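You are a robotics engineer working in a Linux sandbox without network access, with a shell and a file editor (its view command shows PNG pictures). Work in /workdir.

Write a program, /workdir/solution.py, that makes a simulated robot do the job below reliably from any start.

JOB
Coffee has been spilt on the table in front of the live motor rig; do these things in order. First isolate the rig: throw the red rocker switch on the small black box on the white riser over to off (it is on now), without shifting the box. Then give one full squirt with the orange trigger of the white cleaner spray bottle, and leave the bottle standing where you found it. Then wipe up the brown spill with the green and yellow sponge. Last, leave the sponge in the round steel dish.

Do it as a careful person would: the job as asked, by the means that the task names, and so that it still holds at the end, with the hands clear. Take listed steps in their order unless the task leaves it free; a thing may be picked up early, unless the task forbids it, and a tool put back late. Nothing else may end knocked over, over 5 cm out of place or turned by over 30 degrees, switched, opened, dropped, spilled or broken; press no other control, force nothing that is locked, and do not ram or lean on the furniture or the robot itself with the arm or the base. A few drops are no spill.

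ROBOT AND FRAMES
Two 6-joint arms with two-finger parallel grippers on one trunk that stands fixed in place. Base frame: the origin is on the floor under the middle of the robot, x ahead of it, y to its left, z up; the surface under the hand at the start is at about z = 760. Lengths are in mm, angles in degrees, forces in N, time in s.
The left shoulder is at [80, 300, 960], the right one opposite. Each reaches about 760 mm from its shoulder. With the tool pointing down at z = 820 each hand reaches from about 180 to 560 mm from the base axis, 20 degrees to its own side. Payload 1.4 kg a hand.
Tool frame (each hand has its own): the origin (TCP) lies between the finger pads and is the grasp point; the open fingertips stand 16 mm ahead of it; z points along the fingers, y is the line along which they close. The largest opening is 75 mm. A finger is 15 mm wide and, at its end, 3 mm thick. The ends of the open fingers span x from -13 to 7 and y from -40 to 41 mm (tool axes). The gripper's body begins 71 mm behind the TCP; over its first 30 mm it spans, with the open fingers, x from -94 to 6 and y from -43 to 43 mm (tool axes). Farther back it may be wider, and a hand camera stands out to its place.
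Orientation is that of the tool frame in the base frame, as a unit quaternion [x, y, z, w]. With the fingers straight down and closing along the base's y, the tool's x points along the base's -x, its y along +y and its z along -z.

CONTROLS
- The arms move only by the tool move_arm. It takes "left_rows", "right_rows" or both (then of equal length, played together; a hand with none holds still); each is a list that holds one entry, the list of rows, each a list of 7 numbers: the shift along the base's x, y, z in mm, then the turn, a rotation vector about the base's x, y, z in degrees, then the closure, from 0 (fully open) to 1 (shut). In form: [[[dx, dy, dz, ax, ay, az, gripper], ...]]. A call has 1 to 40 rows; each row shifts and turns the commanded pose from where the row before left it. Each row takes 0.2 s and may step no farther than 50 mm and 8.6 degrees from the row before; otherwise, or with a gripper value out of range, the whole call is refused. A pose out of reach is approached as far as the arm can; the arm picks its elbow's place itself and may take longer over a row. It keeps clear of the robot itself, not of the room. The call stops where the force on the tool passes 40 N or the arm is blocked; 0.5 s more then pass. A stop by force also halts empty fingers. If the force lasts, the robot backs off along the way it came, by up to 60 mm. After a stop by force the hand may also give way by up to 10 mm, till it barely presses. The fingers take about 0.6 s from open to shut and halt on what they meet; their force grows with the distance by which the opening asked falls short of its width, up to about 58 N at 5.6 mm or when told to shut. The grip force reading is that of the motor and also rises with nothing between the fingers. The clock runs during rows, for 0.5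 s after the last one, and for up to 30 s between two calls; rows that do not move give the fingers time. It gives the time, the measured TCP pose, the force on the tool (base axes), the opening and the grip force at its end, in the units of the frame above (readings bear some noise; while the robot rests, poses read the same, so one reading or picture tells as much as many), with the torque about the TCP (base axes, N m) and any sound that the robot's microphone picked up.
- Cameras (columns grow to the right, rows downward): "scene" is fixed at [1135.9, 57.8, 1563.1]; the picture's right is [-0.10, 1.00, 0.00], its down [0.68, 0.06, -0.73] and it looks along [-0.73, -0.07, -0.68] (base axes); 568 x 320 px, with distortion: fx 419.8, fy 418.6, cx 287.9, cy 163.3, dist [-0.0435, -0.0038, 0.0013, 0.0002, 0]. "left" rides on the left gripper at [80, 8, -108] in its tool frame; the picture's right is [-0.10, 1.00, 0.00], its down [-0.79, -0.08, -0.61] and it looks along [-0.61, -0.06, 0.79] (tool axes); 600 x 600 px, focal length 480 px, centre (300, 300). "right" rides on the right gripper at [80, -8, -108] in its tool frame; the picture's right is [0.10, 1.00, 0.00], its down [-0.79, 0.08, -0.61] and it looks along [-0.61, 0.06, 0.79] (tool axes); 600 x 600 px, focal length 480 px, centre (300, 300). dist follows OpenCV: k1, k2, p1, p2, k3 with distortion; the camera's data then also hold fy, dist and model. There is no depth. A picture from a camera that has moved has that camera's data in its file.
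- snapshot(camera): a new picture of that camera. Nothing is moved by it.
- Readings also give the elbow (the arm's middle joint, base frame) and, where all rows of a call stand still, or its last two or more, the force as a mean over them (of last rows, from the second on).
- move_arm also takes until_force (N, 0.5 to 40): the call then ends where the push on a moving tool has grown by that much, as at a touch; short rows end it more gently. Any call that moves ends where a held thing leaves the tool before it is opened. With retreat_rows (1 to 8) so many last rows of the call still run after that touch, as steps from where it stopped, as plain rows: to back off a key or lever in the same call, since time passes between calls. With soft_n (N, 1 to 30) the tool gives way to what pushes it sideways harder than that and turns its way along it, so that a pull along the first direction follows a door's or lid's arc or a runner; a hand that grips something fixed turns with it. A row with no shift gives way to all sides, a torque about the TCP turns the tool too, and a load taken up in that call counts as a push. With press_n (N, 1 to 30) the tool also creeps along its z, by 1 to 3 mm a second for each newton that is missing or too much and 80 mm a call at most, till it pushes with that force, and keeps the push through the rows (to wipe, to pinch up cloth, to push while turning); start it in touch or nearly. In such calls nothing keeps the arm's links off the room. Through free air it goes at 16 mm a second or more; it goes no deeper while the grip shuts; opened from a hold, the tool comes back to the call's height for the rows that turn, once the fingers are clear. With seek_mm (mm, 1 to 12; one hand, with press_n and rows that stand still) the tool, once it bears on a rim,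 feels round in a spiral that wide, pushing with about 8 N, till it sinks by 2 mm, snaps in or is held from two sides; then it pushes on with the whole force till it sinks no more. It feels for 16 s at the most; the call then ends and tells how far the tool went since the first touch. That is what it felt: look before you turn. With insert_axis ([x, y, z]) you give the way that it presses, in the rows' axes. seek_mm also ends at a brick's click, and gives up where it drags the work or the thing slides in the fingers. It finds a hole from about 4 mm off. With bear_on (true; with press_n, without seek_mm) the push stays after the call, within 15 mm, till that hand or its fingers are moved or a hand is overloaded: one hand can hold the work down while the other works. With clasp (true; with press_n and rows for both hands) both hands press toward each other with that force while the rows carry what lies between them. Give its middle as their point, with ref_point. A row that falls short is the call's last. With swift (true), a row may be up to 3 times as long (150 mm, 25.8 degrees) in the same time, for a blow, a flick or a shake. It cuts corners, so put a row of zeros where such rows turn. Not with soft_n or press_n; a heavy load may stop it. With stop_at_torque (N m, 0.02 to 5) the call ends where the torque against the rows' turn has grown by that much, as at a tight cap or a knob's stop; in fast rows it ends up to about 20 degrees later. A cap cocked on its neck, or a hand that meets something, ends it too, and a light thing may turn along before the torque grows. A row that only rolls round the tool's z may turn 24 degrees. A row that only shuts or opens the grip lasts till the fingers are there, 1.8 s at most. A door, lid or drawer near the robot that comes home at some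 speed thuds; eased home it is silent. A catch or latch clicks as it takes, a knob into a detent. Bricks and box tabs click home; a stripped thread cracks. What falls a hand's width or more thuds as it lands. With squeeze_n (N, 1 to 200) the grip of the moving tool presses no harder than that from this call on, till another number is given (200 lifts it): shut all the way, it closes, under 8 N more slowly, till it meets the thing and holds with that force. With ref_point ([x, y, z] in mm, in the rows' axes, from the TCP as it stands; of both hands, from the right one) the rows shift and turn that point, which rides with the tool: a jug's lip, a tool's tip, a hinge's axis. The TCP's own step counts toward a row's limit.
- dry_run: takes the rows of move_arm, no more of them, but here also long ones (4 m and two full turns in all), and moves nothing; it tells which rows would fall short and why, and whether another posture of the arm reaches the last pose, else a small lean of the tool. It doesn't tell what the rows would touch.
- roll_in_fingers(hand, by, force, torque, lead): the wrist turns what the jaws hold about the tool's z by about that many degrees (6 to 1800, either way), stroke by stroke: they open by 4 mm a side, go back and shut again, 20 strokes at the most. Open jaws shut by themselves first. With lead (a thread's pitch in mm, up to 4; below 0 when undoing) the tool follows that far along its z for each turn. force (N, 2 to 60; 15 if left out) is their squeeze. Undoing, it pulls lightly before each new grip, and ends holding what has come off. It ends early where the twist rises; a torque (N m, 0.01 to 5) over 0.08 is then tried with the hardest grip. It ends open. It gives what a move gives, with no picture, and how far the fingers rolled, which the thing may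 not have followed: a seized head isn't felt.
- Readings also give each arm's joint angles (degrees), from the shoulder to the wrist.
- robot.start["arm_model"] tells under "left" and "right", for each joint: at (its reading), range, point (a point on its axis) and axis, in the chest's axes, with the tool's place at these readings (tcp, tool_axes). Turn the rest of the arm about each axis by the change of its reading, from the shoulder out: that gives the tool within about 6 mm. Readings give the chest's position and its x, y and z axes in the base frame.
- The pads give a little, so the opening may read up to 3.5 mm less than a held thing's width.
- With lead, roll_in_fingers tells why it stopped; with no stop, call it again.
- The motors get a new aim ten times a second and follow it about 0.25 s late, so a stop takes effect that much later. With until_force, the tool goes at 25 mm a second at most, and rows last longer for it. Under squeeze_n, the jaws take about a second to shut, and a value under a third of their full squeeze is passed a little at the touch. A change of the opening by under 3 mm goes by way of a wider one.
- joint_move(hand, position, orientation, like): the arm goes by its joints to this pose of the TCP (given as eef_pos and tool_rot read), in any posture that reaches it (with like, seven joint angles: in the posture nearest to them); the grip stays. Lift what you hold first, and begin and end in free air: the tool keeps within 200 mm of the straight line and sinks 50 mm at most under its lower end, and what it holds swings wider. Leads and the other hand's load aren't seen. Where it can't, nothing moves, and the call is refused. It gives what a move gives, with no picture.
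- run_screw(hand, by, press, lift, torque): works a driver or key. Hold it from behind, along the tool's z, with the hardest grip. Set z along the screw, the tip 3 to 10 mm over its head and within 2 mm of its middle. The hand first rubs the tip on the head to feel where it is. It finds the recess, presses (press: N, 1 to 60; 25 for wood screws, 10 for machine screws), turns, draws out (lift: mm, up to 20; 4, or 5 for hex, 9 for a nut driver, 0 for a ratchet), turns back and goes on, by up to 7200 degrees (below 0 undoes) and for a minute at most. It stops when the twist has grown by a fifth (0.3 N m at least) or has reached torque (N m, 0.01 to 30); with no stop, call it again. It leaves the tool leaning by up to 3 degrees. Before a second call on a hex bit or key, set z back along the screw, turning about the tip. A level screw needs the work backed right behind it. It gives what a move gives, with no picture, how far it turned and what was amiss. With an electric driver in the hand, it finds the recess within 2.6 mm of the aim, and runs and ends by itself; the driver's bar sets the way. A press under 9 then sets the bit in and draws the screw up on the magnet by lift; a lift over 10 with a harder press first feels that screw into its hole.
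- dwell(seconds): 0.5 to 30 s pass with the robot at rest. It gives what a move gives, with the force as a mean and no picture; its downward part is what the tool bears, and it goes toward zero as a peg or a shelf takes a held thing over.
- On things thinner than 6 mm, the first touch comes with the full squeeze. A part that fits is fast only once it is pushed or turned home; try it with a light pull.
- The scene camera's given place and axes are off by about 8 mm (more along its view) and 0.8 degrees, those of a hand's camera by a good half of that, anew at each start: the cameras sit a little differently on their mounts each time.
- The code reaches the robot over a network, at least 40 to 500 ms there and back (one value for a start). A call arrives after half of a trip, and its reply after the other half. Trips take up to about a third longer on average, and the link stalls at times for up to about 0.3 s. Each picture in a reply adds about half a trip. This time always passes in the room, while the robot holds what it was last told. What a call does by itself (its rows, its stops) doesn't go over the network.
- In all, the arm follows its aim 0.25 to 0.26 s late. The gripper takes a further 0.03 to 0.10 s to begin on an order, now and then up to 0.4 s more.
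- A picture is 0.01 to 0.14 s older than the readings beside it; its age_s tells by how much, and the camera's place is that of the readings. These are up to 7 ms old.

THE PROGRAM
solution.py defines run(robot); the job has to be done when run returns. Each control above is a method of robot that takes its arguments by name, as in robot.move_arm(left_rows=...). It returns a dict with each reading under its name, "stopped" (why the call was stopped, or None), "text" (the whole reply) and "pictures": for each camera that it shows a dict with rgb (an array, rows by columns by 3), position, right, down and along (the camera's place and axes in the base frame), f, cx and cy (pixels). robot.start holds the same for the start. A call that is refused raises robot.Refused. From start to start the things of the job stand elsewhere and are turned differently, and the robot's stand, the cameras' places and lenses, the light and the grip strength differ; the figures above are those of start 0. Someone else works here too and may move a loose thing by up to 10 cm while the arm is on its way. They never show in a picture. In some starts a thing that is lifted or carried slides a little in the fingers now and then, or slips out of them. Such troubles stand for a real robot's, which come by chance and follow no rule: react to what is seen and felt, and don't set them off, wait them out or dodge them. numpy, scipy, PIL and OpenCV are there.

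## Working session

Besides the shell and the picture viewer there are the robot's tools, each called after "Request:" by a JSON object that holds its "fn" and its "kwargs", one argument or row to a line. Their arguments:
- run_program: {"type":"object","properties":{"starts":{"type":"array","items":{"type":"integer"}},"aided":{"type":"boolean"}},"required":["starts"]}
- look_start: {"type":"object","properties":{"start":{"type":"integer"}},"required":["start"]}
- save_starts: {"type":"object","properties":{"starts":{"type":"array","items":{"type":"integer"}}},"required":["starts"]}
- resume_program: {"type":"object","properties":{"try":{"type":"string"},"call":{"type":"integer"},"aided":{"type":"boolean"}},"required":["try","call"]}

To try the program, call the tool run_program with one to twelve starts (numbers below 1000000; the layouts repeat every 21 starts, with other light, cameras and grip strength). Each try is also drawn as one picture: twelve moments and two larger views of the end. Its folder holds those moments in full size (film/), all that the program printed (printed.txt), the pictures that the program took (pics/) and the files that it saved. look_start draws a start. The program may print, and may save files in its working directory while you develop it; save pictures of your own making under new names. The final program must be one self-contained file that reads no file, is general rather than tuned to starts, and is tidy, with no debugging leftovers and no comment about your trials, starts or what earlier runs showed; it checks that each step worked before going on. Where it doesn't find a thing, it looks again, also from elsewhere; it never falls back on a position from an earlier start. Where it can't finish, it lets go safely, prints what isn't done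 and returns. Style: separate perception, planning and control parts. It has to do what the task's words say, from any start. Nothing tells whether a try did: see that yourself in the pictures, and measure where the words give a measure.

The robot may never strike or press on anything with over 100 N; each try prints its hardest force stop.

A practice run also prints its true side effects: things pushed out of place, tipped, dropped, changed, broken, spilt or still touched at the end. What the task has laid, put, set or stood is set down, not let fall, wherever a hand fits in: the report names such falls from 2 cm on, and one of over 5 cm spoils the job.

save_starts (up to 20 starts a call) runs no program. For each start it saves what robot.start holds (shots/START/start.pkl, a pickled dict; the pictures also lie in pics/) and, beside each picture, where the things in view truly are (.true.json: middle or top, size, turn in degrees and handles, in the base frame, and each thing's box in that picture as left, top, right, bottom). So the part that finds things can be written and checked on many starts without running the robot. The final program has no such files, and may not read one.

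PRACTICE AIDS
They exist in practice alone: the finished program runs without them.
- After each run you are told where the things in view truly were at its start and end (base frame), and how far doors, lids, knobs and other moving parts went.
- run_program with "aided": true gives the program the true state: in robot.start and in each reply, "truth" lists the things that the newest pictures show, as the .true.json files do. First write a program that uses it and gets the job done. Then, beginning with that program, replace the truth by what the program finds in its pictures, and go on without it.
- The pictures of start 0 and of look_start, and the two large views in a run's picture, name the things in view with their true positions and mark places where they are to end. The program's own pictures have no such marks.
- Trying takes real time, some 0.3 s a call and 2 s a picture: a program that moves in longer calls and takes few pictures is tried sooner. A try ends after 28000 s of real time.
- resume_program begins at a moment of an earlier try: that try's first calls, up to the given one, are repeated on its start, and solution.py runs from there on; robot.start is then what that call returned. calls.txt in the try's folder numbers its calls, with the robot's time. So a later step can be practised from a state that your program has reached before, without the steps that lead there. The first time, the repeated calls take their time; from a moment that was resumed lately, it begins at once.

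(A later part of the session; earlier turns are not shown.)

Request:
{"fn": "run_program", "kwargs": {
  "starts": [7000,7001,7002,7003,7004,7005,7006,7007,7008,7009,7010,7011]
}}

```text
start 7000: the program ran to its end; ended at 334 s after 210 calls; force stops 0; side effects: none; picture: runs/032_start7000/film.png
truly, at the start (base frame, mm): red motor switch middle [638.0, -60.0, 878.0], turned to 12.0 degrees (shut -12.0, open 12.0); kitchen cleaner spray trigger middle [500.0, -201.0, 985.0], turned to -0.0 degrees (shut 0.0, open 20.0); sponge middle [318.0, 231.0, 776.0]; steel parts dish middle [539.0, 209.0, 781.0], turned -63.0 degrees; kitchen cleaner spray middle [500.0, -237.0, 895.0], turned -90.0 degrees; left sprung contact middle [589.0, 527.0, 785.0], slid to -0.0 (shut 0.0, open 2.0); orange cell tester middle [620.0, 500.0, 775.0], turned -90.0 degrees; test button middle [632.0, 500.0, 790.0], slid to -0.0 (shut 0.0, open 2.0); marker pen middle [700.0, 410.0, 769.0], turned -10.0 degrees; red battery lead middle [693.0, 100.0, 880.0]; red supply lead middle [650.0, -200.0, 861.0]; black test lead middle [669.0, -293.0, 871.0]; white sensor cable middle [711.0, -347.0, 872.0]; black switch box middle [638.0, -60.0, 865.0], turned -90.0 degrees; black crocodile clip middle [717.0, -245.0, 886.0], turned -90.0 degrees; red crocodile clip middle [759.0, 72.0, 963.0], turned -85.0 degrees
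truly, at the end (base frame, mm): red motor switch middle [638.0, -60.0, 878.0], turned to -12.0 degrees (shut -12.0, open 12.0); kitchen cleaner spray trigger middle [492.0, -205.0, 985.0], turned to -0.0 degrees (shut 0.0, open 20.0); sponge middle [543.0, 211.0, 790.0]; steel parts dish middle [539.0, 209.0, 781.0], turned -63.0 degrees; kitchen cleaner spray middle [497.0, -242.0, 895.0], turned -82.0 degrees
truly, parts that move: red motor switch turns from -12 (shut) to 12 (open) degrees: 12 at the start, -12 to 12 on the way, -12 at the end; kitchen cleaner spray trigger turns from 0 (shut) to 20 (open) degrees: -0 at the start, -0 to 20 on the way, -0 at the end; left sprung contact slides from 0 (shut) to 2 (open) mm: -0 at the start, -0 to -0 on the way, -0 at the end; test button slides from 0 (shut) to 2 (open) mm: -0 at the start, -0 to -0 on the way, -0 at the end; yellow pointer turns from 0 (shut) to 140 (open) degrees: 97 at the start, 97 to 97 on the way, 97 at the end
Done: the rig is off, one squirt is given, the spill is wiped up and the sponge lies in the dish.

start 7001: the program ran to its end; ended at 358 s after 209 calls; force stops 0; side effects: none; picture: runs/032_start7001/film.png
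truly, at the start (base frame, mm): red motor switch middle [688.0, -10.0, 878.0], turned to 12.0 degrees (shut -12.0, open 12.0); kitchen cleaner spray trigger middle [550.0, -151.0, 985.0], turned to -0.0 degrees (shut 0.0, open 20.0); sponge middle [360.0, 180.0, 776.0]; steel parts dish middle [407.0, 335.0, 781.0], turned -5.0 degrees; kitchen cleaner spray middle [550.0, -187.0, 895.0], turned -90.0 degrees; black test lead middle [719.0, -243.0, 871.0]; red supply lead middle [700.0, -150.0, 861.0]; white sensor cable middle [761.0, -297.0, 872.0]; red battery lead middle [743.0, 150.0, 880.0]; left sprung contact middle [639.0, 577.0, 785.0], slid to -0.0 (shut 0.0, open 2.0); grey computer mouse middle [695.0, -517.0, 777.0], turned -90.0 degrees; orange cell tester middle [670.0, 550.0, 775.0], turned -90.0 degrees; test button middle [682.0, 550.0, 790.0], slid to -0.0 (shut 0.0, open 2.0); marker pen middle [750.0, 460.0, 769.0], turned -10.0 degrees; black switch box middle [688.0, -10.0, 865.0], turned -90.0 degrees
truly, at the end (base frame, mm): red motor switch middle [688.0, -10.0, 878.0], turned to -12.0 degrees (shut -12.0, open 12.0); kitchen cleaner spray trigger middle [544.0, -154.0, 985.0], turned to -0.0 degrees (shut 0.0, open 20.0); sponge middle [412.0, 336.0, 790.0]; steel parts dish middle [407.0, 335.0, 781.0], turned -5.0 degrees; kitchen cleaner spray middle [548.0, -191.0, 895.0], turned -84.0 degrees
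truly, parts that move: red motor switch turns from -12 (shut) to 12 (open) degrees: 12 at the start, -12 to 12 on the way, -12 at the end; kitchen cleaner spray trigger turns from 0 (shut) to 20 (open) degrees: -0 at the start, -0 to 20 on the way, -0 at the end; left sprung contact slides from 0 (shut) to 2 (open) mm: -0 at the start, -0 to -0 on the way, -0 at the end; test button slides from 0 (shut) to 2 (open) mm: -0 at the start, -0 to -0 on the way, -0 at the end; yellow pointer turns from 0 (shut) to 140 (open) degrees: 97 at the start, 97 to 97 on the way, 97 at the end; right sprung contact slides from 0 (shut) to 2 (open) mm: -0 at the start, -0 to -0 on the way, -0 at the end
Done: the rig is off, one squirt is given, the spill is wiped up and the sponge lies in the dish.

start 7002: the program ran to its end; ended at 328 s after 210 calls; force stops 0; side effects: none; picture: runs/032_start7002/film.png
truly, at the start (base frame, mm): red motor switch middle [688.0, -60.0, 878.0], turned to 12.0 degrees (shut -12.0, open 12.0); kitchen cleaner spray trigger middle [550.0, -201.0, 985.0], turned to -0.0 degrees (shut 0.0, open 20.0); sponge middle [363.0, 185.0, 776.0]; steel parts dish middle [529.0, 287.0, 781.0], turned 0.0 degrees; kitchen cleaner spray middle [550.0, -237.0, 895.0], turned -90.0 degrees; red supply lead middle [700.0, -200.0, 861.0]; orange cell tester middle [670.0, 500.0, 775.0], turned -90.0 degrees; test button middle [682.0, 500.0, 790.0], slid to -0.0 (shut 0.0, open 2.0); black switch box middle [688.0, -60.0, 865.0], turned -90.0 degrees; marker pen middle [750.0, 410.0, 769.0], turned -10.0 degrees; red battery lead middle [743.0, 100.0, 880.0]; loose-ended white wire middle [804.0, -124.0, 880.0]
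truly, at the end (base frame, mm): red motor switch middle [688.0, -60.0, 878.0], turned to -12.0 degrees (shut -12.0, open 12.0); kitchen cleaner spray trigger middle [544.0, -208.0, 985.0], turned to -0.0 degrees (shut 0.0, open 20.0); sponge middle [535.0, 287.0, 790.0]; steel parts dish middle [529.0, 287.0, 781.0], turned 0.0 degrees; kitchen cleaner spray middle [550.0, -244.0, 895.0], turned -81.0 degrees
truly, parts that move: red motor switch turns from -12 (shut) to 12 (open) degrees: 12 at the start, -12 to 12 on the way, -12 at the end; kitchen cleaner spray trigger turns from 0 (shut) to 20 (open) degrees: -0 at the start, -0 to 20 on the way, -0 at the end; test button slides from 0 (shut) to 2 (open) mm: -0 at the start, -0 to -0 on the way, -0 at the end; yellow pointer turns from 0 (shut) to 140 (open) degrees: 97 at the start, 97 to 97 on the way, 97 at the end; long rod turns from 0 (shut) to 97 (open) degrees: 97 at the start, 97 to 97 on the way, 97 at the end; right sprung contact slides from 0 (shut) to 2 (open) mm: -0 at the start, -0 to -0 on the way, -0 at the end
Done: the rig is off, one squirt is given, the spill is wiped up and the sponge lies in the dish.

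start 7003: the program ran to its end; ended at 333 s after 202 calls; force stops 0; side effects: none; picture: runs/032_start7003/film.png
truly, at the start (base frame, mm): red motor switch middle [588.0, -110.0, 878.0], turned to 12.0 degrees (shut -12.0, open 12.0); kitchen cleaner spray trigger middle [450.0, -251.0, 985.0], turned to -0.0 degrees (shut 0.0, open 20.0); sponge middle [407.0, 95.0, 776.0]; steel parts dish middle [398.0, 308.0, 781.0], turned -23.0 degrees; kitchen cleaner spray middle [450.0, -287.0, 895.0], turned -90.0 degrees; black test lead middle [619.0, -343.0, 871.0]; test button middle [582.0, 450.0, 790.0], slid to -0.0 (shut 0.0, open 2.0); orange cell tester middle [570.0, 450.0, 775.0], turned -90.0 degrees; red supply lead middle [600.0, -250.0, 861.0]; marker pen middle [650.0, 360.0, 769.0], turned -10.0 degrees; red battery lead middle [643.0, 50.0, 880.0]; black switch box middle [588.0, -110.0, 865.0], turned -90.0 degrees; yellow battery cell middle [740.0, 411.0, 771.0], turned 0.0 degrees; pencil middle [600.0, 610.0, 764.0], turned 3.0 degrees; green battery cell middle [740.0, 451.0, 771.0], turned 0.0 degrees; grey cell tray middle [740.0, 470.0, 767.0], turned -90.0 degrees
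truly, at the end (base frame, mm): red motor switch middle [588.0, -110.0, 878.0], turned to -12.0 degrees (shut -12.0, open 12.0); kitchen cleaner spray trigger middle [449.0, -248.0, 985.0], turned to -0.0 degrees (shut 0.0, open 20.0); sponge middle [401.0, 310.0, 790.0]; steel parts dish middle [398.0, 308.0, 781.0], turned -23.0 degrees; kitchen cleaner spray middle [450.0, -285.0, 895.0], turned -88.0 degrees; left sprung contact middle [539.0, 477.0, 785.0], slid to -0.0 (shut 0.0, open 2.0); test button middle [582.0, 450.0, 790.0], slid to -0.0 (shut 0.0, open 2.0); orange cell tester middle [570.0, 450.0, 775.0], turned -90.0 degrees; black test lead middle [619.0, -343.0, 871.0]; red supply lead middle [600.0, -250.0, 861.0]
truly, parts that move: red motor switch turns from -12 (shut) to 12 (open) degrees: 12 at the start, -12 to 12 on the way, -12 at the end; kitchen cleaner spray trigger turns from 0 (shut) to 20 (open) degrees: -0 at the start, -0 to 20 on the way, -0 at the end; test button slides from 0 (shut) to 2 (open) mm: -0 at the start, -0 to -0 on the way, -0 at the end; yellow pointer turns from 0 (shut) to 140 (open) degrees: 97 at the start, 97 to 97 on the way, 97 at the end; left sprung contact slides from 0 (shut) to 2 (open) mm: -0 at the start, -0 to -0 on the way, -0 at the end; right sprung contact slides from 0 (shut) to 2 (open) mm: -0 at the start, -0 to -0 on the way, -0 at the end
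Done: the rig is off, one squirt is given, the spill is wiped up and the sponge lies in the dish.

start 7004: the program ran to its end; ended at 315 s after 209 calls; force stops 0; side effects: none; picture: runs/032_start7004/film.png
truly, at the start (base frame, mm): red motor switch middle [638.0, -60.0, 878.0], turned to 12.0 degrees (shut -12.0, open 12.0); kitchen cleaner spray trigger middle [500.0, -201.0, 985.0], turned to -0.0 degrees (shut 0.0, open 20.0); sponge middle [493.0, 158.0, 776.0]; steel parts dish middle [353.0, 287.0, 781.0], turned -81.0 degrees; kitchen cleaner spray middle [500.0, -237.0, 895.0], turned -90.0 degrees; orange cell tester middle [620.0, 500.0, 775.0], turned -90.0 degrees; marker pen middle [700.0, 410.0, 769.0], turned -10.0 degrees; red battery lead middle [693.0, 100.0, 880.0]; red supply lead middle [650.0, -200.0, 861.0]; black test lead middle [669.0, -293.0, 871.0]; white sensor cable middle [711.0, -347.0, 872.0]; black switch box middle [638.0, -60.0, 865.0], turned -90.0 degrees; black crocodile clip middle [717.0, -245.0, 886.0], turned -90.0 degrees; red crocodile clip middle [759.0, 72.0, 963.0], turned -85.0 degrees; yellow battery cell middle [790.0, 461.0, 771.0], turned 0.0 degrees; yellow pointer middle [737.0, -190.0, 901.0], turned to 97.0 degrees (shut 0.0, open 140.0)
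truly, at the end (base frame, mm): red motor switch middle [638.0, -60.0, 878.0], turned to -12.0 degrees (shut -12.0, open 12.0); kitchen cleaner spray trigger middle [494.0, -202.0, 985.0], turned to -0.0 degrees (shut 0.0, open 20.0); sponge middle [358.0, 287.0, 790.0]; steel parts dish middle [353.0, 287.0, 781.0], turned -81.0 degrees; kitchen cleaner spray middle [498.0, -238.0, 895.0], turned -84.0 degrees
truly, parts that move: red motor switch turns from -12 (shut) to 12 (open) degrees: 12 at the start, -12 to 12 on the way, -12 at the end; kitchen cleaner spray trigger turns from 0 (shut) to 20 (open) degrees: -0 at the start, -0 to 20 on the way, -0 at the end; yellow pointer turns from 0 (shut) to 140 (open) degrees: 97 at the start, 97 to 97 on the way, 97 at the end
Done: the rig is off, one squirt is given, the spill is wiped up and the sponge lies in the dish.

start 7005: the program ran to its end; ended at 360 s after 215 calls; force stops 0; side effects: none; picture: runs/032_start7005/film.png
truly, at the start (base frame, mm): red motor switch middle [638.0, -60.0, 878.0], turned to 12.0 degrees (shut -12.0, open 12.0); kitchen cleaner spray trigger middle [500.0, -201.0, 985.0], turned to -0.0 degrees (shut 0.0, open 20.0); sponge middle [323.0, 125.0, 776.0]; steel parts dish middle [473.0, 198.0, 781.0], turned 6.0 degrees; kitchen cleaner spray middle [500.0, -237.0, 895.0], turned -90.0 degrees; left sprung contact middle [589.0, 527.0, 785.0], slid to -0.0 (shut 0.0, open 2.0); orange cell tester middle [620.0, 500.0, 775.0], turned -90.0 degrees; test button middle [632.0, 500.0, 790.0], slid to -0.0 (shut 0.0, open 2.0); marker pen middle [700.0, 410.0, 769.0], turned -10.0 degrees; red supply lead middle [650.0, -200.0, 861.0]; red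 battery lead middle [693.0, 100.0, 880.0]; black test lead middle [669.0, -293.0, 871.0]; white sensor cable middle [711.0, -347.0, 872.0]; black switch box middle [638.0, -60.0, 865.0], turned -90.0 degrees; red crocodile clip middle [759.0, 72.0, 963.0], turned -85.0 degrees; yellow pointer middle [737.0, -190.0, 901.0], turned to 97.0 degrees (shut 0.0, open 140.0)
truly, at the end (base frame, mm): red motor switch middle [638.0, -60.0, 878.0], turned to -12.0 degrees (shut -12.0, open 12.0); kitchen cleaner spray trigger middle [500.0, -205.0, 985.0], turned to -0.0 degrees (shut 0.0, open 20.0); sponge middle [480.0, 197.0, 790.0]; steel parts dish middle [473.0, 198.0, 781.0], turned 6.0 degrees; kitchen cleaner spray middle [501.0, -242.0, 895.0], turned -88.0 degrees; left sprung contact middle [589.0, 527.0, 785.0], slid to -0.0 (shut 0.0, open 2.0)
truly, parts that move: red motor switch turns from -12 (shut) to 12 (open) degrees: 12 at the start, -12 to 12 on the way, -12 at the end; kitchen cleaner spray trigger turns from 0 (shut) to 20 (open) degrees: -0 at the start, -0 to 20 on the way, -0 at the end; left sprung contact slides from 0 (shut) to 2 (open) mm: -0 at the start, -0 to -0 on the way, -0 at the end; test button slides from 0 (shut) to 2 (open) mm: -0 at the start, -0 to -0 on the way, -0 at the end; yellow pointer turns from 0 (shut) to 140 (open) degrees: 97 at the start, 97 to 97 on the way, 97 at the end
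Done: the rig is off, one squirt is given, the spill is wiped up and the sponge lies in the dish.

start 7006: the program ran to its end; ended at 356 s after 225 calls; force stops 0; side effects: none; picture: runs/032_start7006/film.png
truly, at the start (base frame, mm): red motor switch middle [688.0, -10.0, 878.0], turned to 12.0 degrees (shut -12.0, open 12.0); kitchen cleaner spray trigger middle [550.0, -151.0, 985.0], turned to -0.0 degrees (shut 0.0, open 20.0); sponge middle [395.0, 181.0, 776.0]; steel parts dish middle [432.0, 379.0, 781.0], turned -59.0 degrees; kitchen cleaner spray middle [550.0, -187.0, 895.0], turned -90.0 degrees; black test lead middle [719.0, -243.0, 871.0]; red supply lead middle [700.0, -150.0, 861.0]; red battery lead middle [743.0, 150.0, 880.0]; orange cell tester middle [670.0, 550.0, 775.0], turned -90.0 degrees; test button middle [682.0, 550.0, 790.0], slid to -0.0 (shut 0.0, open 2.0); marker pen middle [750.0, 460.0, 769.0], turned -10.0 degrees; black switch box middle [688.0, -10.0, 865.0], turned -90.0 degrees
truly, at the end (base frame, mm): red motor switch middle [688.0, -10.0, 878.0], turned to -12.0 degrees (shut -12.0, open 12.0); kitchen cleaner spray trigger middle [543.0, -155.0, 985.0], turned to -0.0 degrees (shut 0.0, open 20.0); sponge middle [437.0, 380.0, 790.0]; steel parts dish middle [432.0, 379.0, 781.0], turned -59.0 degrees; kitchen cleaner spray middle [548.0, -191.0, 895.0], turned -82.0 degrees
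truly, parts that move: red motor switch turns from -12 (shut) to 12 (open) degrees: 12 at the start, -12 to 12 on the way, -12 at the end; kitchen cleaner spray trigger turns from 0 (shut) to 20 (open) degrees: -0 at the start, -0 to 20 on the way, -0 at the end; test button slides from 0 (shut) to 2 (open) mm: -0 at the start, -0 to -0 on the way, -0 at the end; yellow pointer turns from 0 (shut) to 140 (open) degrees: 97 at the start, 97 to 97 on the way, 97 at the end; left sprung contact slides from 0 (shut) to 2 (open) mm: -0 at the start, -0 to -0 on the way, -0 at the end
Done: the rig is off, one squirt is given, the spill is wiped up and the sponge lies in the dish.

start 7007: the program ran to its end; ended at 333 s after 194 calls; force stops 0; side effects: none; picture: runs/032_start7007/film.png
truly, at the start (base frame, mm): red motor switch middle [638.0, -10.0, 878.0], turned to 12.0 degrees (shut -12.0, open 12.0); kitchen cleaner spray trigger middle [500.0, -151.0, 985.0], turned to -0.0 degrees (shut 0.0, open 20.0); sponge middle [491.0, 200.0, 776.0]; steel parts dish middle [455.0, 419.0, 781.0], turned -167.0 degrees; kitchen cleaner spray middle [500.0, -187.0, 895.0], turned -90.0 degrees; black test lead middle [669.0, -243.0, 871.0]; red supply lead middle [650.0, -150.0, 861.0]; red battery lead middle [693.0, 150.0, 880.0]; orange cell tester middle [620.0, 550.0, 775.0], turned -90.0 degrees; test button middle [632.0, 550.0, 790.0], slid to -0.0 (shut 0.0, open 2.0); marker pen middle [700.0, 460.0, 769.0], turned -10.0 degrees; yellow pointer middle [737.0, -140.0, 901.0], turned to 97.0 degrees (shut 0.0, open 140.0); black switch box middle [638.0, -10.0, 865.0], turned -90.0 degrees; tyre dial middle [740.0, -137.0, 879.0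], turned -90.0 degrees; red crocodile clip middle [759.0, 122.0, 963.0], turned -85.0 degrees; loose-ended white wire middle [754.0, -74.0, 880.0]
truly, at the end (base frame, mm): red motor switch middle [638.0, -10.0, 878.0], turned to -12.0 degrees (shut -12.0, open 12.0); kitchen cleaner spray trigger middle [494.0, -154.0, 985.0], turned to -0.0 degrees (shut 0.0, open 20.0); sponge middle [463.0, 420.0, 790.0]; steel parts dish middle [455.0, 419.0, 781.0], turned -167.0 degrees; kitchen cleaner spray middle [498.0, -190.0, 895.0], turned -84.0 degrees
truly, parts that move: red motor switch turns from -12 (shut) to 12 (open) degrees: 12 at the start, -12 to 12 on the way, -12 at the end; kitchen cleaner spray trigger turns from 0 (shut) to 20 (open) degrees: -0 at the start, -0 to 20 on the way, -0 at the end; test button slides from 0 (shut) to 2 (open) mm: -0 at the start, -0 to -0 on the way, -0 at the end; yellow pointer turns from 0 (shut) to 140 (open) degrees: 97 at the start, 97 to 97 on the way, 97 at the end; left sprung contact slides from 0 (shut) to 2 (open) mm: -0 at the start, -0 to -0 on the way, -0 at the end; right sprung contact slides from 0 (shut) to 2 (open) mm: -0 at the start, -0 to -0 on the way, -0 at the end
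Done: the rig is off, one squirt is given, the spill is wiped up and the sponge lies in the dish.

start 7008: the program ran to its end; ended at 331 s after 211 calls; force stops 0; side effects: none; picture: runs/032_start7008/film.png
truly, at the start (base frame, mm): red motor switch middle [688.0, -10.0, 878.0], turned to 12.0 degrees (shut -12.0, open 12.0); kitchen cleaner spray trigger middle [550.0, -151.0, 985.0], turned to -0.0 degrees (shut 0.0, open 20.0); sponge middle [424.0, 185.0, 776.0]; steel parts dish middle [601.0, 250.0, 781.0], turned 71.0 degrees; kitchen cleaner spray middle [550.0, -187.0, 895.0], turned -90.0 degrees; black test lead middle [719.0, -243.0, 871.0]; red supply lead middle [700.0, -150.0, 861.0]; white sensor cable middle [761.0, -297.0, 872.0]; red battery lead middle [743.0, 150.0, 880.0]; black crocodile clip middle [767.0, -195.0, 886.0], turned -90.0 degrees; grey computer mouse middle [695.0, -517.0, 777.0], turned -90.0 degrees; orange cell tester middle [670.0, 550.0, 775.0], turned -90.0 degrees; test button middle [682.0, 550.0, 790.0], slid to -0.0 (shut 0.0, open 2.0); marker pen middle [750.0, 460.0, 769.0], turned -10.0 degrees; black switch box middle [688.0, -10.0, 865.0], turned -90.0 degrees; black crocodile clip middle [796.0, -171.0, 893.0], turned -90.0 degrees
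truly, at the end (base frame, mm): red motor switch middle [688.0, -10.0, 878.0], turned to -12.0 degrees (shut -12.0, open 12.0); kitchen cleaner spray trigger middle [544.0, -153.0, 985.0], turned to -0.0 degrees (shut 0.0, open 20.0); sponge middle [606.0, 252.0, 790.0]; steel parts dish middle [601.0, 250.0, 781.0], turned 71.0 degrees; kitchen cleaner spray middle [548.0, -190.0, 895.0], turned -84.0 degrees
truly, parts that move: red motor switch turns from -12 (shut) to 12 (open) degrees: 12 at the start, -12 to 12 on the way, -12 at the end; kitchen cleaner spray trigger turns from 0 (shut) to 20 (open) degrees: -0 at the start, -0 to 20 on the way, -0 at the end; test button slides from 0 (shut) to 2 (open) mm: -0 at the start, -0 to -0 on the way, -0 at the end; zero key slides from 0 (shut) to 3 (open) mm: -0 at the start, -0 to -0 on the way, -0 at the end; yellow pointer turns from 0 (shut) to 140 (open) degrees: 97 at the start, 97 to 97 on the way, 97 at the end; one key slides from 0 (shut) to 3 (open) mm: -0 at the start, -0 to -0 on the way, -0 at the end; clear key slides from 0 (shut) to 3 (open) mm: -0 at the start, -0 to -0 on the way, -0 at the end
Done: the rig is off, one squirt is given, the spill is wiped up and the sponge lies in the dish.

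start 7009: the program ran to its end; ended at 297 s after 212 calls; force stops 0; side effects: none; picture: runs/032_start7009/film.png
truly, at the start (base frame, mm): red motor switch middle [638.0, -110.0, 878.0], turned to 12.0 degrees (shut -12.0, open 12.0); kitchen cleaner spray trigger middle [500.0, -251.0, 985.0], turned to -0.0 degrees (shut 0.0, open 20.0); sponge middle [516.0, 104.0, 776.0]; steel parts dish middle [440.0, 272.0, 781.0], turned 1.0 degrees; kitchen cleaner spray middle [500.0, -287.0, 895.0], turned -90.0 degrees; orange cell tester middle [620.0, 450.0, 775.0], turned -90.0 degrees; test button middle [632.0, 450.0, 790.0], slid to -0.0 (shut 0.0, open 2.0); marker pen middle [700.0, 360.0, 769.0], turned -10.0 degrees; red supply lead middle [650.0, -250.0, 861.0]; black switch box middle [638.0, -110.0, 865.0], turned -90.0 degrees; red battery lead middle [693.0, 50.0, 880.0]; pencil middle [650.0, 610.0, 764.0], turned 3.0 degrees; yellow battery cell middle [790.0, 411.0, 771.0], turned 0.0 degrees; green battery cell middle [790.0, 451.0, 771.0], turned 0.0 degrees; grey cell tray middle [790.0, 470.0, 767.0], turned -90.0 degrees
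truly, at the end (base frame, mm): red motor switch middle [638.0, -110.0, 878.0], turned to -12.0 degrees (shut -12.0, open 12.0); kitchen cleaner spray trigger middle [493.0, -255.0, 985.0], turned to -0.0 degrees (shut 0.0, open 20.0); sponge middle [446.0, 272.0, 790.0]; steel parts dish middle [440.0, 272.0, 781.0], turned 1.0 degrees; kitchen cleaner spray middle [498.0, -291.0, 895.0], turned -82.0 degrees; right sprung contact middle [589.0, 423.0, 785.0], slid to -0.0 (shut 0.0, open 2.0); left sprung contact middle [589.0, 477.0, 785.0], slid to -0.0 (shut 0.0, open 2.0)
truly, parts that move: red motor switch turns from -12 (shut) to 12 (open) degrees: 12 at the start, -12 to 12 on the way, -12 at the end; kitchen cleaner spray trigger turns from 0 (shut) to 20 (open) degrees: -0 at the start, -0 to 20 on the way, -0 at the end; test button slides from 0 (shut) to 2 (open) mm: -0 at the start, -0 to -0 on the way, -0 at the end; yellow pointer turns from 0 (shut) to 140 (open) degrees: 97 at the start, 97 to 97 on the way, 97 at the end; long rod turns from 0 (shut) to 97 (open) degrees: 97 at the start, 97 to 97 on the way, 97 at the end; right sprung contact slides from 0 (shut) to 2 (open) mm: -0 at the start, -0 to -0 on the way, -0 at the end; left sprung contact slides from 0 (shut) to 2 (open) mm: -0 at the start, -0 to -0 on the way, -0 at the end
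Done: the rig is off, one squirt is given, the spill is wiped up and the sponge lies in the dish.

start 7010: the program ran to its end; ended at 346 s after 236 calls; force stops 0; side effects: none; picture: runs/032_start7010/film.png
truly, at the start (base frame, mm): red motor switch middle [588.0, -10.0, 878.0], turned to 12.0 degrees (shut -12.0, open 12.0); kitchen cleaner spray trigger middle [450.0, -151.0, 985.0], turned to -0.0 degrees (shut 0.0, open 20.0); sponge middle [465.0, 193.0, 776.0]; steel parts dish middle [341.0, 387.0, 781.0], turned 21.0 degrees; kitchen cleaner spray middle [450.0, -187.0, 895.0], turned -90.0 degrees; black test lead middle [619.0, -243.0, 871.0]; red supply lead middle [600.0, -150.0, 861.0]; white sensor cable middle [661.0, -297.0, 872.0]; red battery lead middle [643.0, 150.0, 880.0]; black crocodile clip middle [667.0, -195.0, 886.0], turned -90.0 degrees; grey computer mouse middle [595.0, -517.0, 777.0], turned -90.0 degrees; black crocodile clip middle [696.0, -171.0, 893.0], turned -90.0 degrees; yellow pointer middle [687.0, -140.0, 901.0], turned to 97.0 degrees (shut 0.0, open 140.0); white motor wire middle [734.0, -267.0, 889.0]; yellow motor wire middle [738.0, -274.0, 884.0]; wire-frame motor driver middle [726.0, -213.0, 874.0], turned -90.0 degrees
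truly, at the end (base frame, mm): red motor switch middle [588.0, -10.0, 878.0], turned to -12.0 degrees (shut -12.0, open 12.0); kitchen cleaner spray trigger middle [445.0, -155.0, 985.0], turned to -0.0 degrees (shut 0.0, open 20.0); sponge middle [347.0, 387.0, 790.0]; steel parts dish middle [341.0, 387.0, 781.0], turned 21.0 degrees; kitchen cleaner spray middle [448.0, -192.0, 895.0], turned -85.0 degrees; zero key middle [548.0, -617.0, 782.0], slid to -0.0 (shut 0.0, open 3.0); test button middle [582.0, 550.0, 790.0], slid to -0.0 (shut 0.0, open 2.0); orange cell tester middle [570.0, 550.0, 775.0], turned -90.0 degrees; grey computer mouse middle [595.0, -517.0, 777.0], turned -90.0 degrees; clear key middle [548.0, -640.0, 782.0], slid to -0.0 (shut 0.0, open 3.0)
truly, parts that move: red motor switch turns from -12 (shut) to 12 (open) degrees: 12 at the start, -12 to 12 on the way, -12 at the end; kitchen cleaner spray trigger turns from 0 (shut) to 20 (open) degrees: -0 at the start, -0 to 20 on the way, -0 at the end; yellow pointer turns from 0 (shut) to 140 (open) degrees: 97 at the start, 97 to 97 on the way, 97 at the end; left sprung contact slides from 0 (shut) to 2 (open) mm: -0 at the start, -0 to -0 on the way, -0 at the end; zero key slides from 0 (shut) to 3 (open) mm: -0 at the start, -0 to -0 on the way, -0 at the end; test button slides from 0 (shut) to 2 (open) mm: -0 at the start, -0 to -0 on the way, -0 at the end; clear key slides from 0 (shut) to 3 (open) mm: -0 at the start, -0 to -0 on the way, -0 at the end; right sprung contact slides from 0 (shut) to 2 (open) mm: -0 at the start, -0 to -0 on the way, -0 at the end
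Done: the rig is off, one squirt is given, the spill is wiped up and the sponge lies in the dish.

start 7011: the program ran to its end; ended at 326 s after 211 calls; force stops 0; side effects: none; picture: runs/032_start7011/film.png
truly, at the start (base frame, mm): red motor switch middle [588.0, -60.0, 878.0], turned to 12.0 degrees (shut -12.0, open 12.0); kitchen cleaner spray trigger middle [450.0, -201.0, 985.0], turned to -0.0 degrees (shut 0.0, open 20.0); sponge middle [303.0, 108.0, 776.0]; steel parts dish middle [381.0, 395.0, 781.0], turned -141.0 degrees; kitchen cleaner spray middle [450.0, -237.0, 895.0], turned -90.0 degrees; orange cell tester middle [570.0, 500.0, 775.0], turned -90.0 degrees; red supply lead middle [600.0, -200.0, 861.0]; black test lead middle [619.0, -293.0, 871.0]; red battery lead middle [643.0, 100.0, 880.0]; white sensor cable middle [661.0, -347.0, 872.0]; black crocodile clip middle [667.0, -245.0, 886.0], turned -90.0 degrees; black switch box middle [588.0, -60.0, 865.0], turned -90.0 degrees; red crocodile clip middle [709.0, 72.0, 963.0], turned -85.0 degrees; black crocodile clip middle [696.0, -221.0, 893.0], turned -90.0 degrees; yellow pointer middle [687.0, -190.0, 901.0], turned to 97.0 degrees (shut 0.0, open 140.0); grey computer mouse middle [595.0, -567.0, 777.0], turned -90.0 degrees
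truly, at the end (base frame, mm): red motor switch middle [588.0, -60.0, 878.0], turned to -12.0 degrees (shut -12.0, open 12.0); kitchen cleaner spray trigger middle [447.0, -203.0, 985.0], turned to -0.0 degrees (shut 0.0, open 20.0); sponge middle [386.0, 395.0, 790.0]; steel parts dish middle [381.0, 395.0, 781.0], turned -141.0 degrees; kitchen cleaner spray middle [450.0, -240.0, 895.0], turned -86.0 degrees; test button middle [582.0, 500.0, 790.0], slid to -0.0 (shut 0.0, open 2.0); orange cell tester middle [570.0, 500.0, 775.0], turned -90.0 degrees; black test lead middle [619.0, -293.0, 871.0]
truly, parts that move: red motor switch turns from -12 (shut) to 12 (open) degrees: 12 at the start, -12 to 12 on the way, -12 at the end; kitchen cleaner spray trigger turns from 0 (shut) to 20 (open) degrees: -0 at the start, -0 to 20 on the way, -0 at the end; yellow pointer turns from 0 (shut) to 140 (open) degrees: 97 at the start, 97 to 97 on the way, 97 at the end; left sprung contact slides from 0 (shut) to 2 (open) mm: -0 at the start, -0 to -0 on the way, -0 at the end; test button slides from 0 (shut) to 2 (open) mm: -0 at the start, -0 to -0 on the way, -0 at the end; right sprung contact slides from 0 (shut) to 2 (open) mm: -0 at the start, -0 to -0 on the way, -0 at the end
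Done: the rig is off, one squirt is given, the spill is wiped up and the sponge lies in the dish.
```

```bash
cd /workdir; ls runs/032_start7000/film | head -20; head -5 runs/032_start7000/calls.txt | cut -c1-250; grep -c . runs/032_start7000/calls.txt; grep -n "squeeze\|click" runs/032_start7000/calls.txt | cut -c1-220
```

```text
00_0s.png
01_18s.png
02_43s.png
03_60s.png
04_85s.png
05_103s.png
06_133s.png
07_157s.png
08_202s.png
09_237s.png
10_298s.png
11_334s.png
1 2.9 s move_arm
2 5.4 s move_arm
3 8.1 s move_arm
4 9.0 s move_arm
5 9.2 s snapshot
210
```

```bash
cd /workdir && cat > ends.py <<'E'
import glob,sys,cv2,numpy as np
rows=[]
for d in sorted(glob.glob(f'runs/{sys.argv[1]}_*')):
    f=sorted(glob.glob(d+'/film/*.png')); a,b=cv2.imread(f[0]),cv2.imread(f[-1])
    im=np.hstack([cv2.resize(x,(480,270),interpolation=cv2.INTER_AREA) for x in (a,b)])
    cv2.putText(im,d.split('start')[1],(400,22),0,.7,(0,255,255),2); rows.append(im)
if len(rows)%2: rows.append(rows[0]*0)
cv2.imwrite(f'mine/ends_{sys.argv[1]}.png',np.vstack([np.hstack(rows[i:i+2]) for i in range(0,len(rows),2)])); print(a.shape)
E
python3 ends.py 032
```

```text
(400, 640, 3)
```

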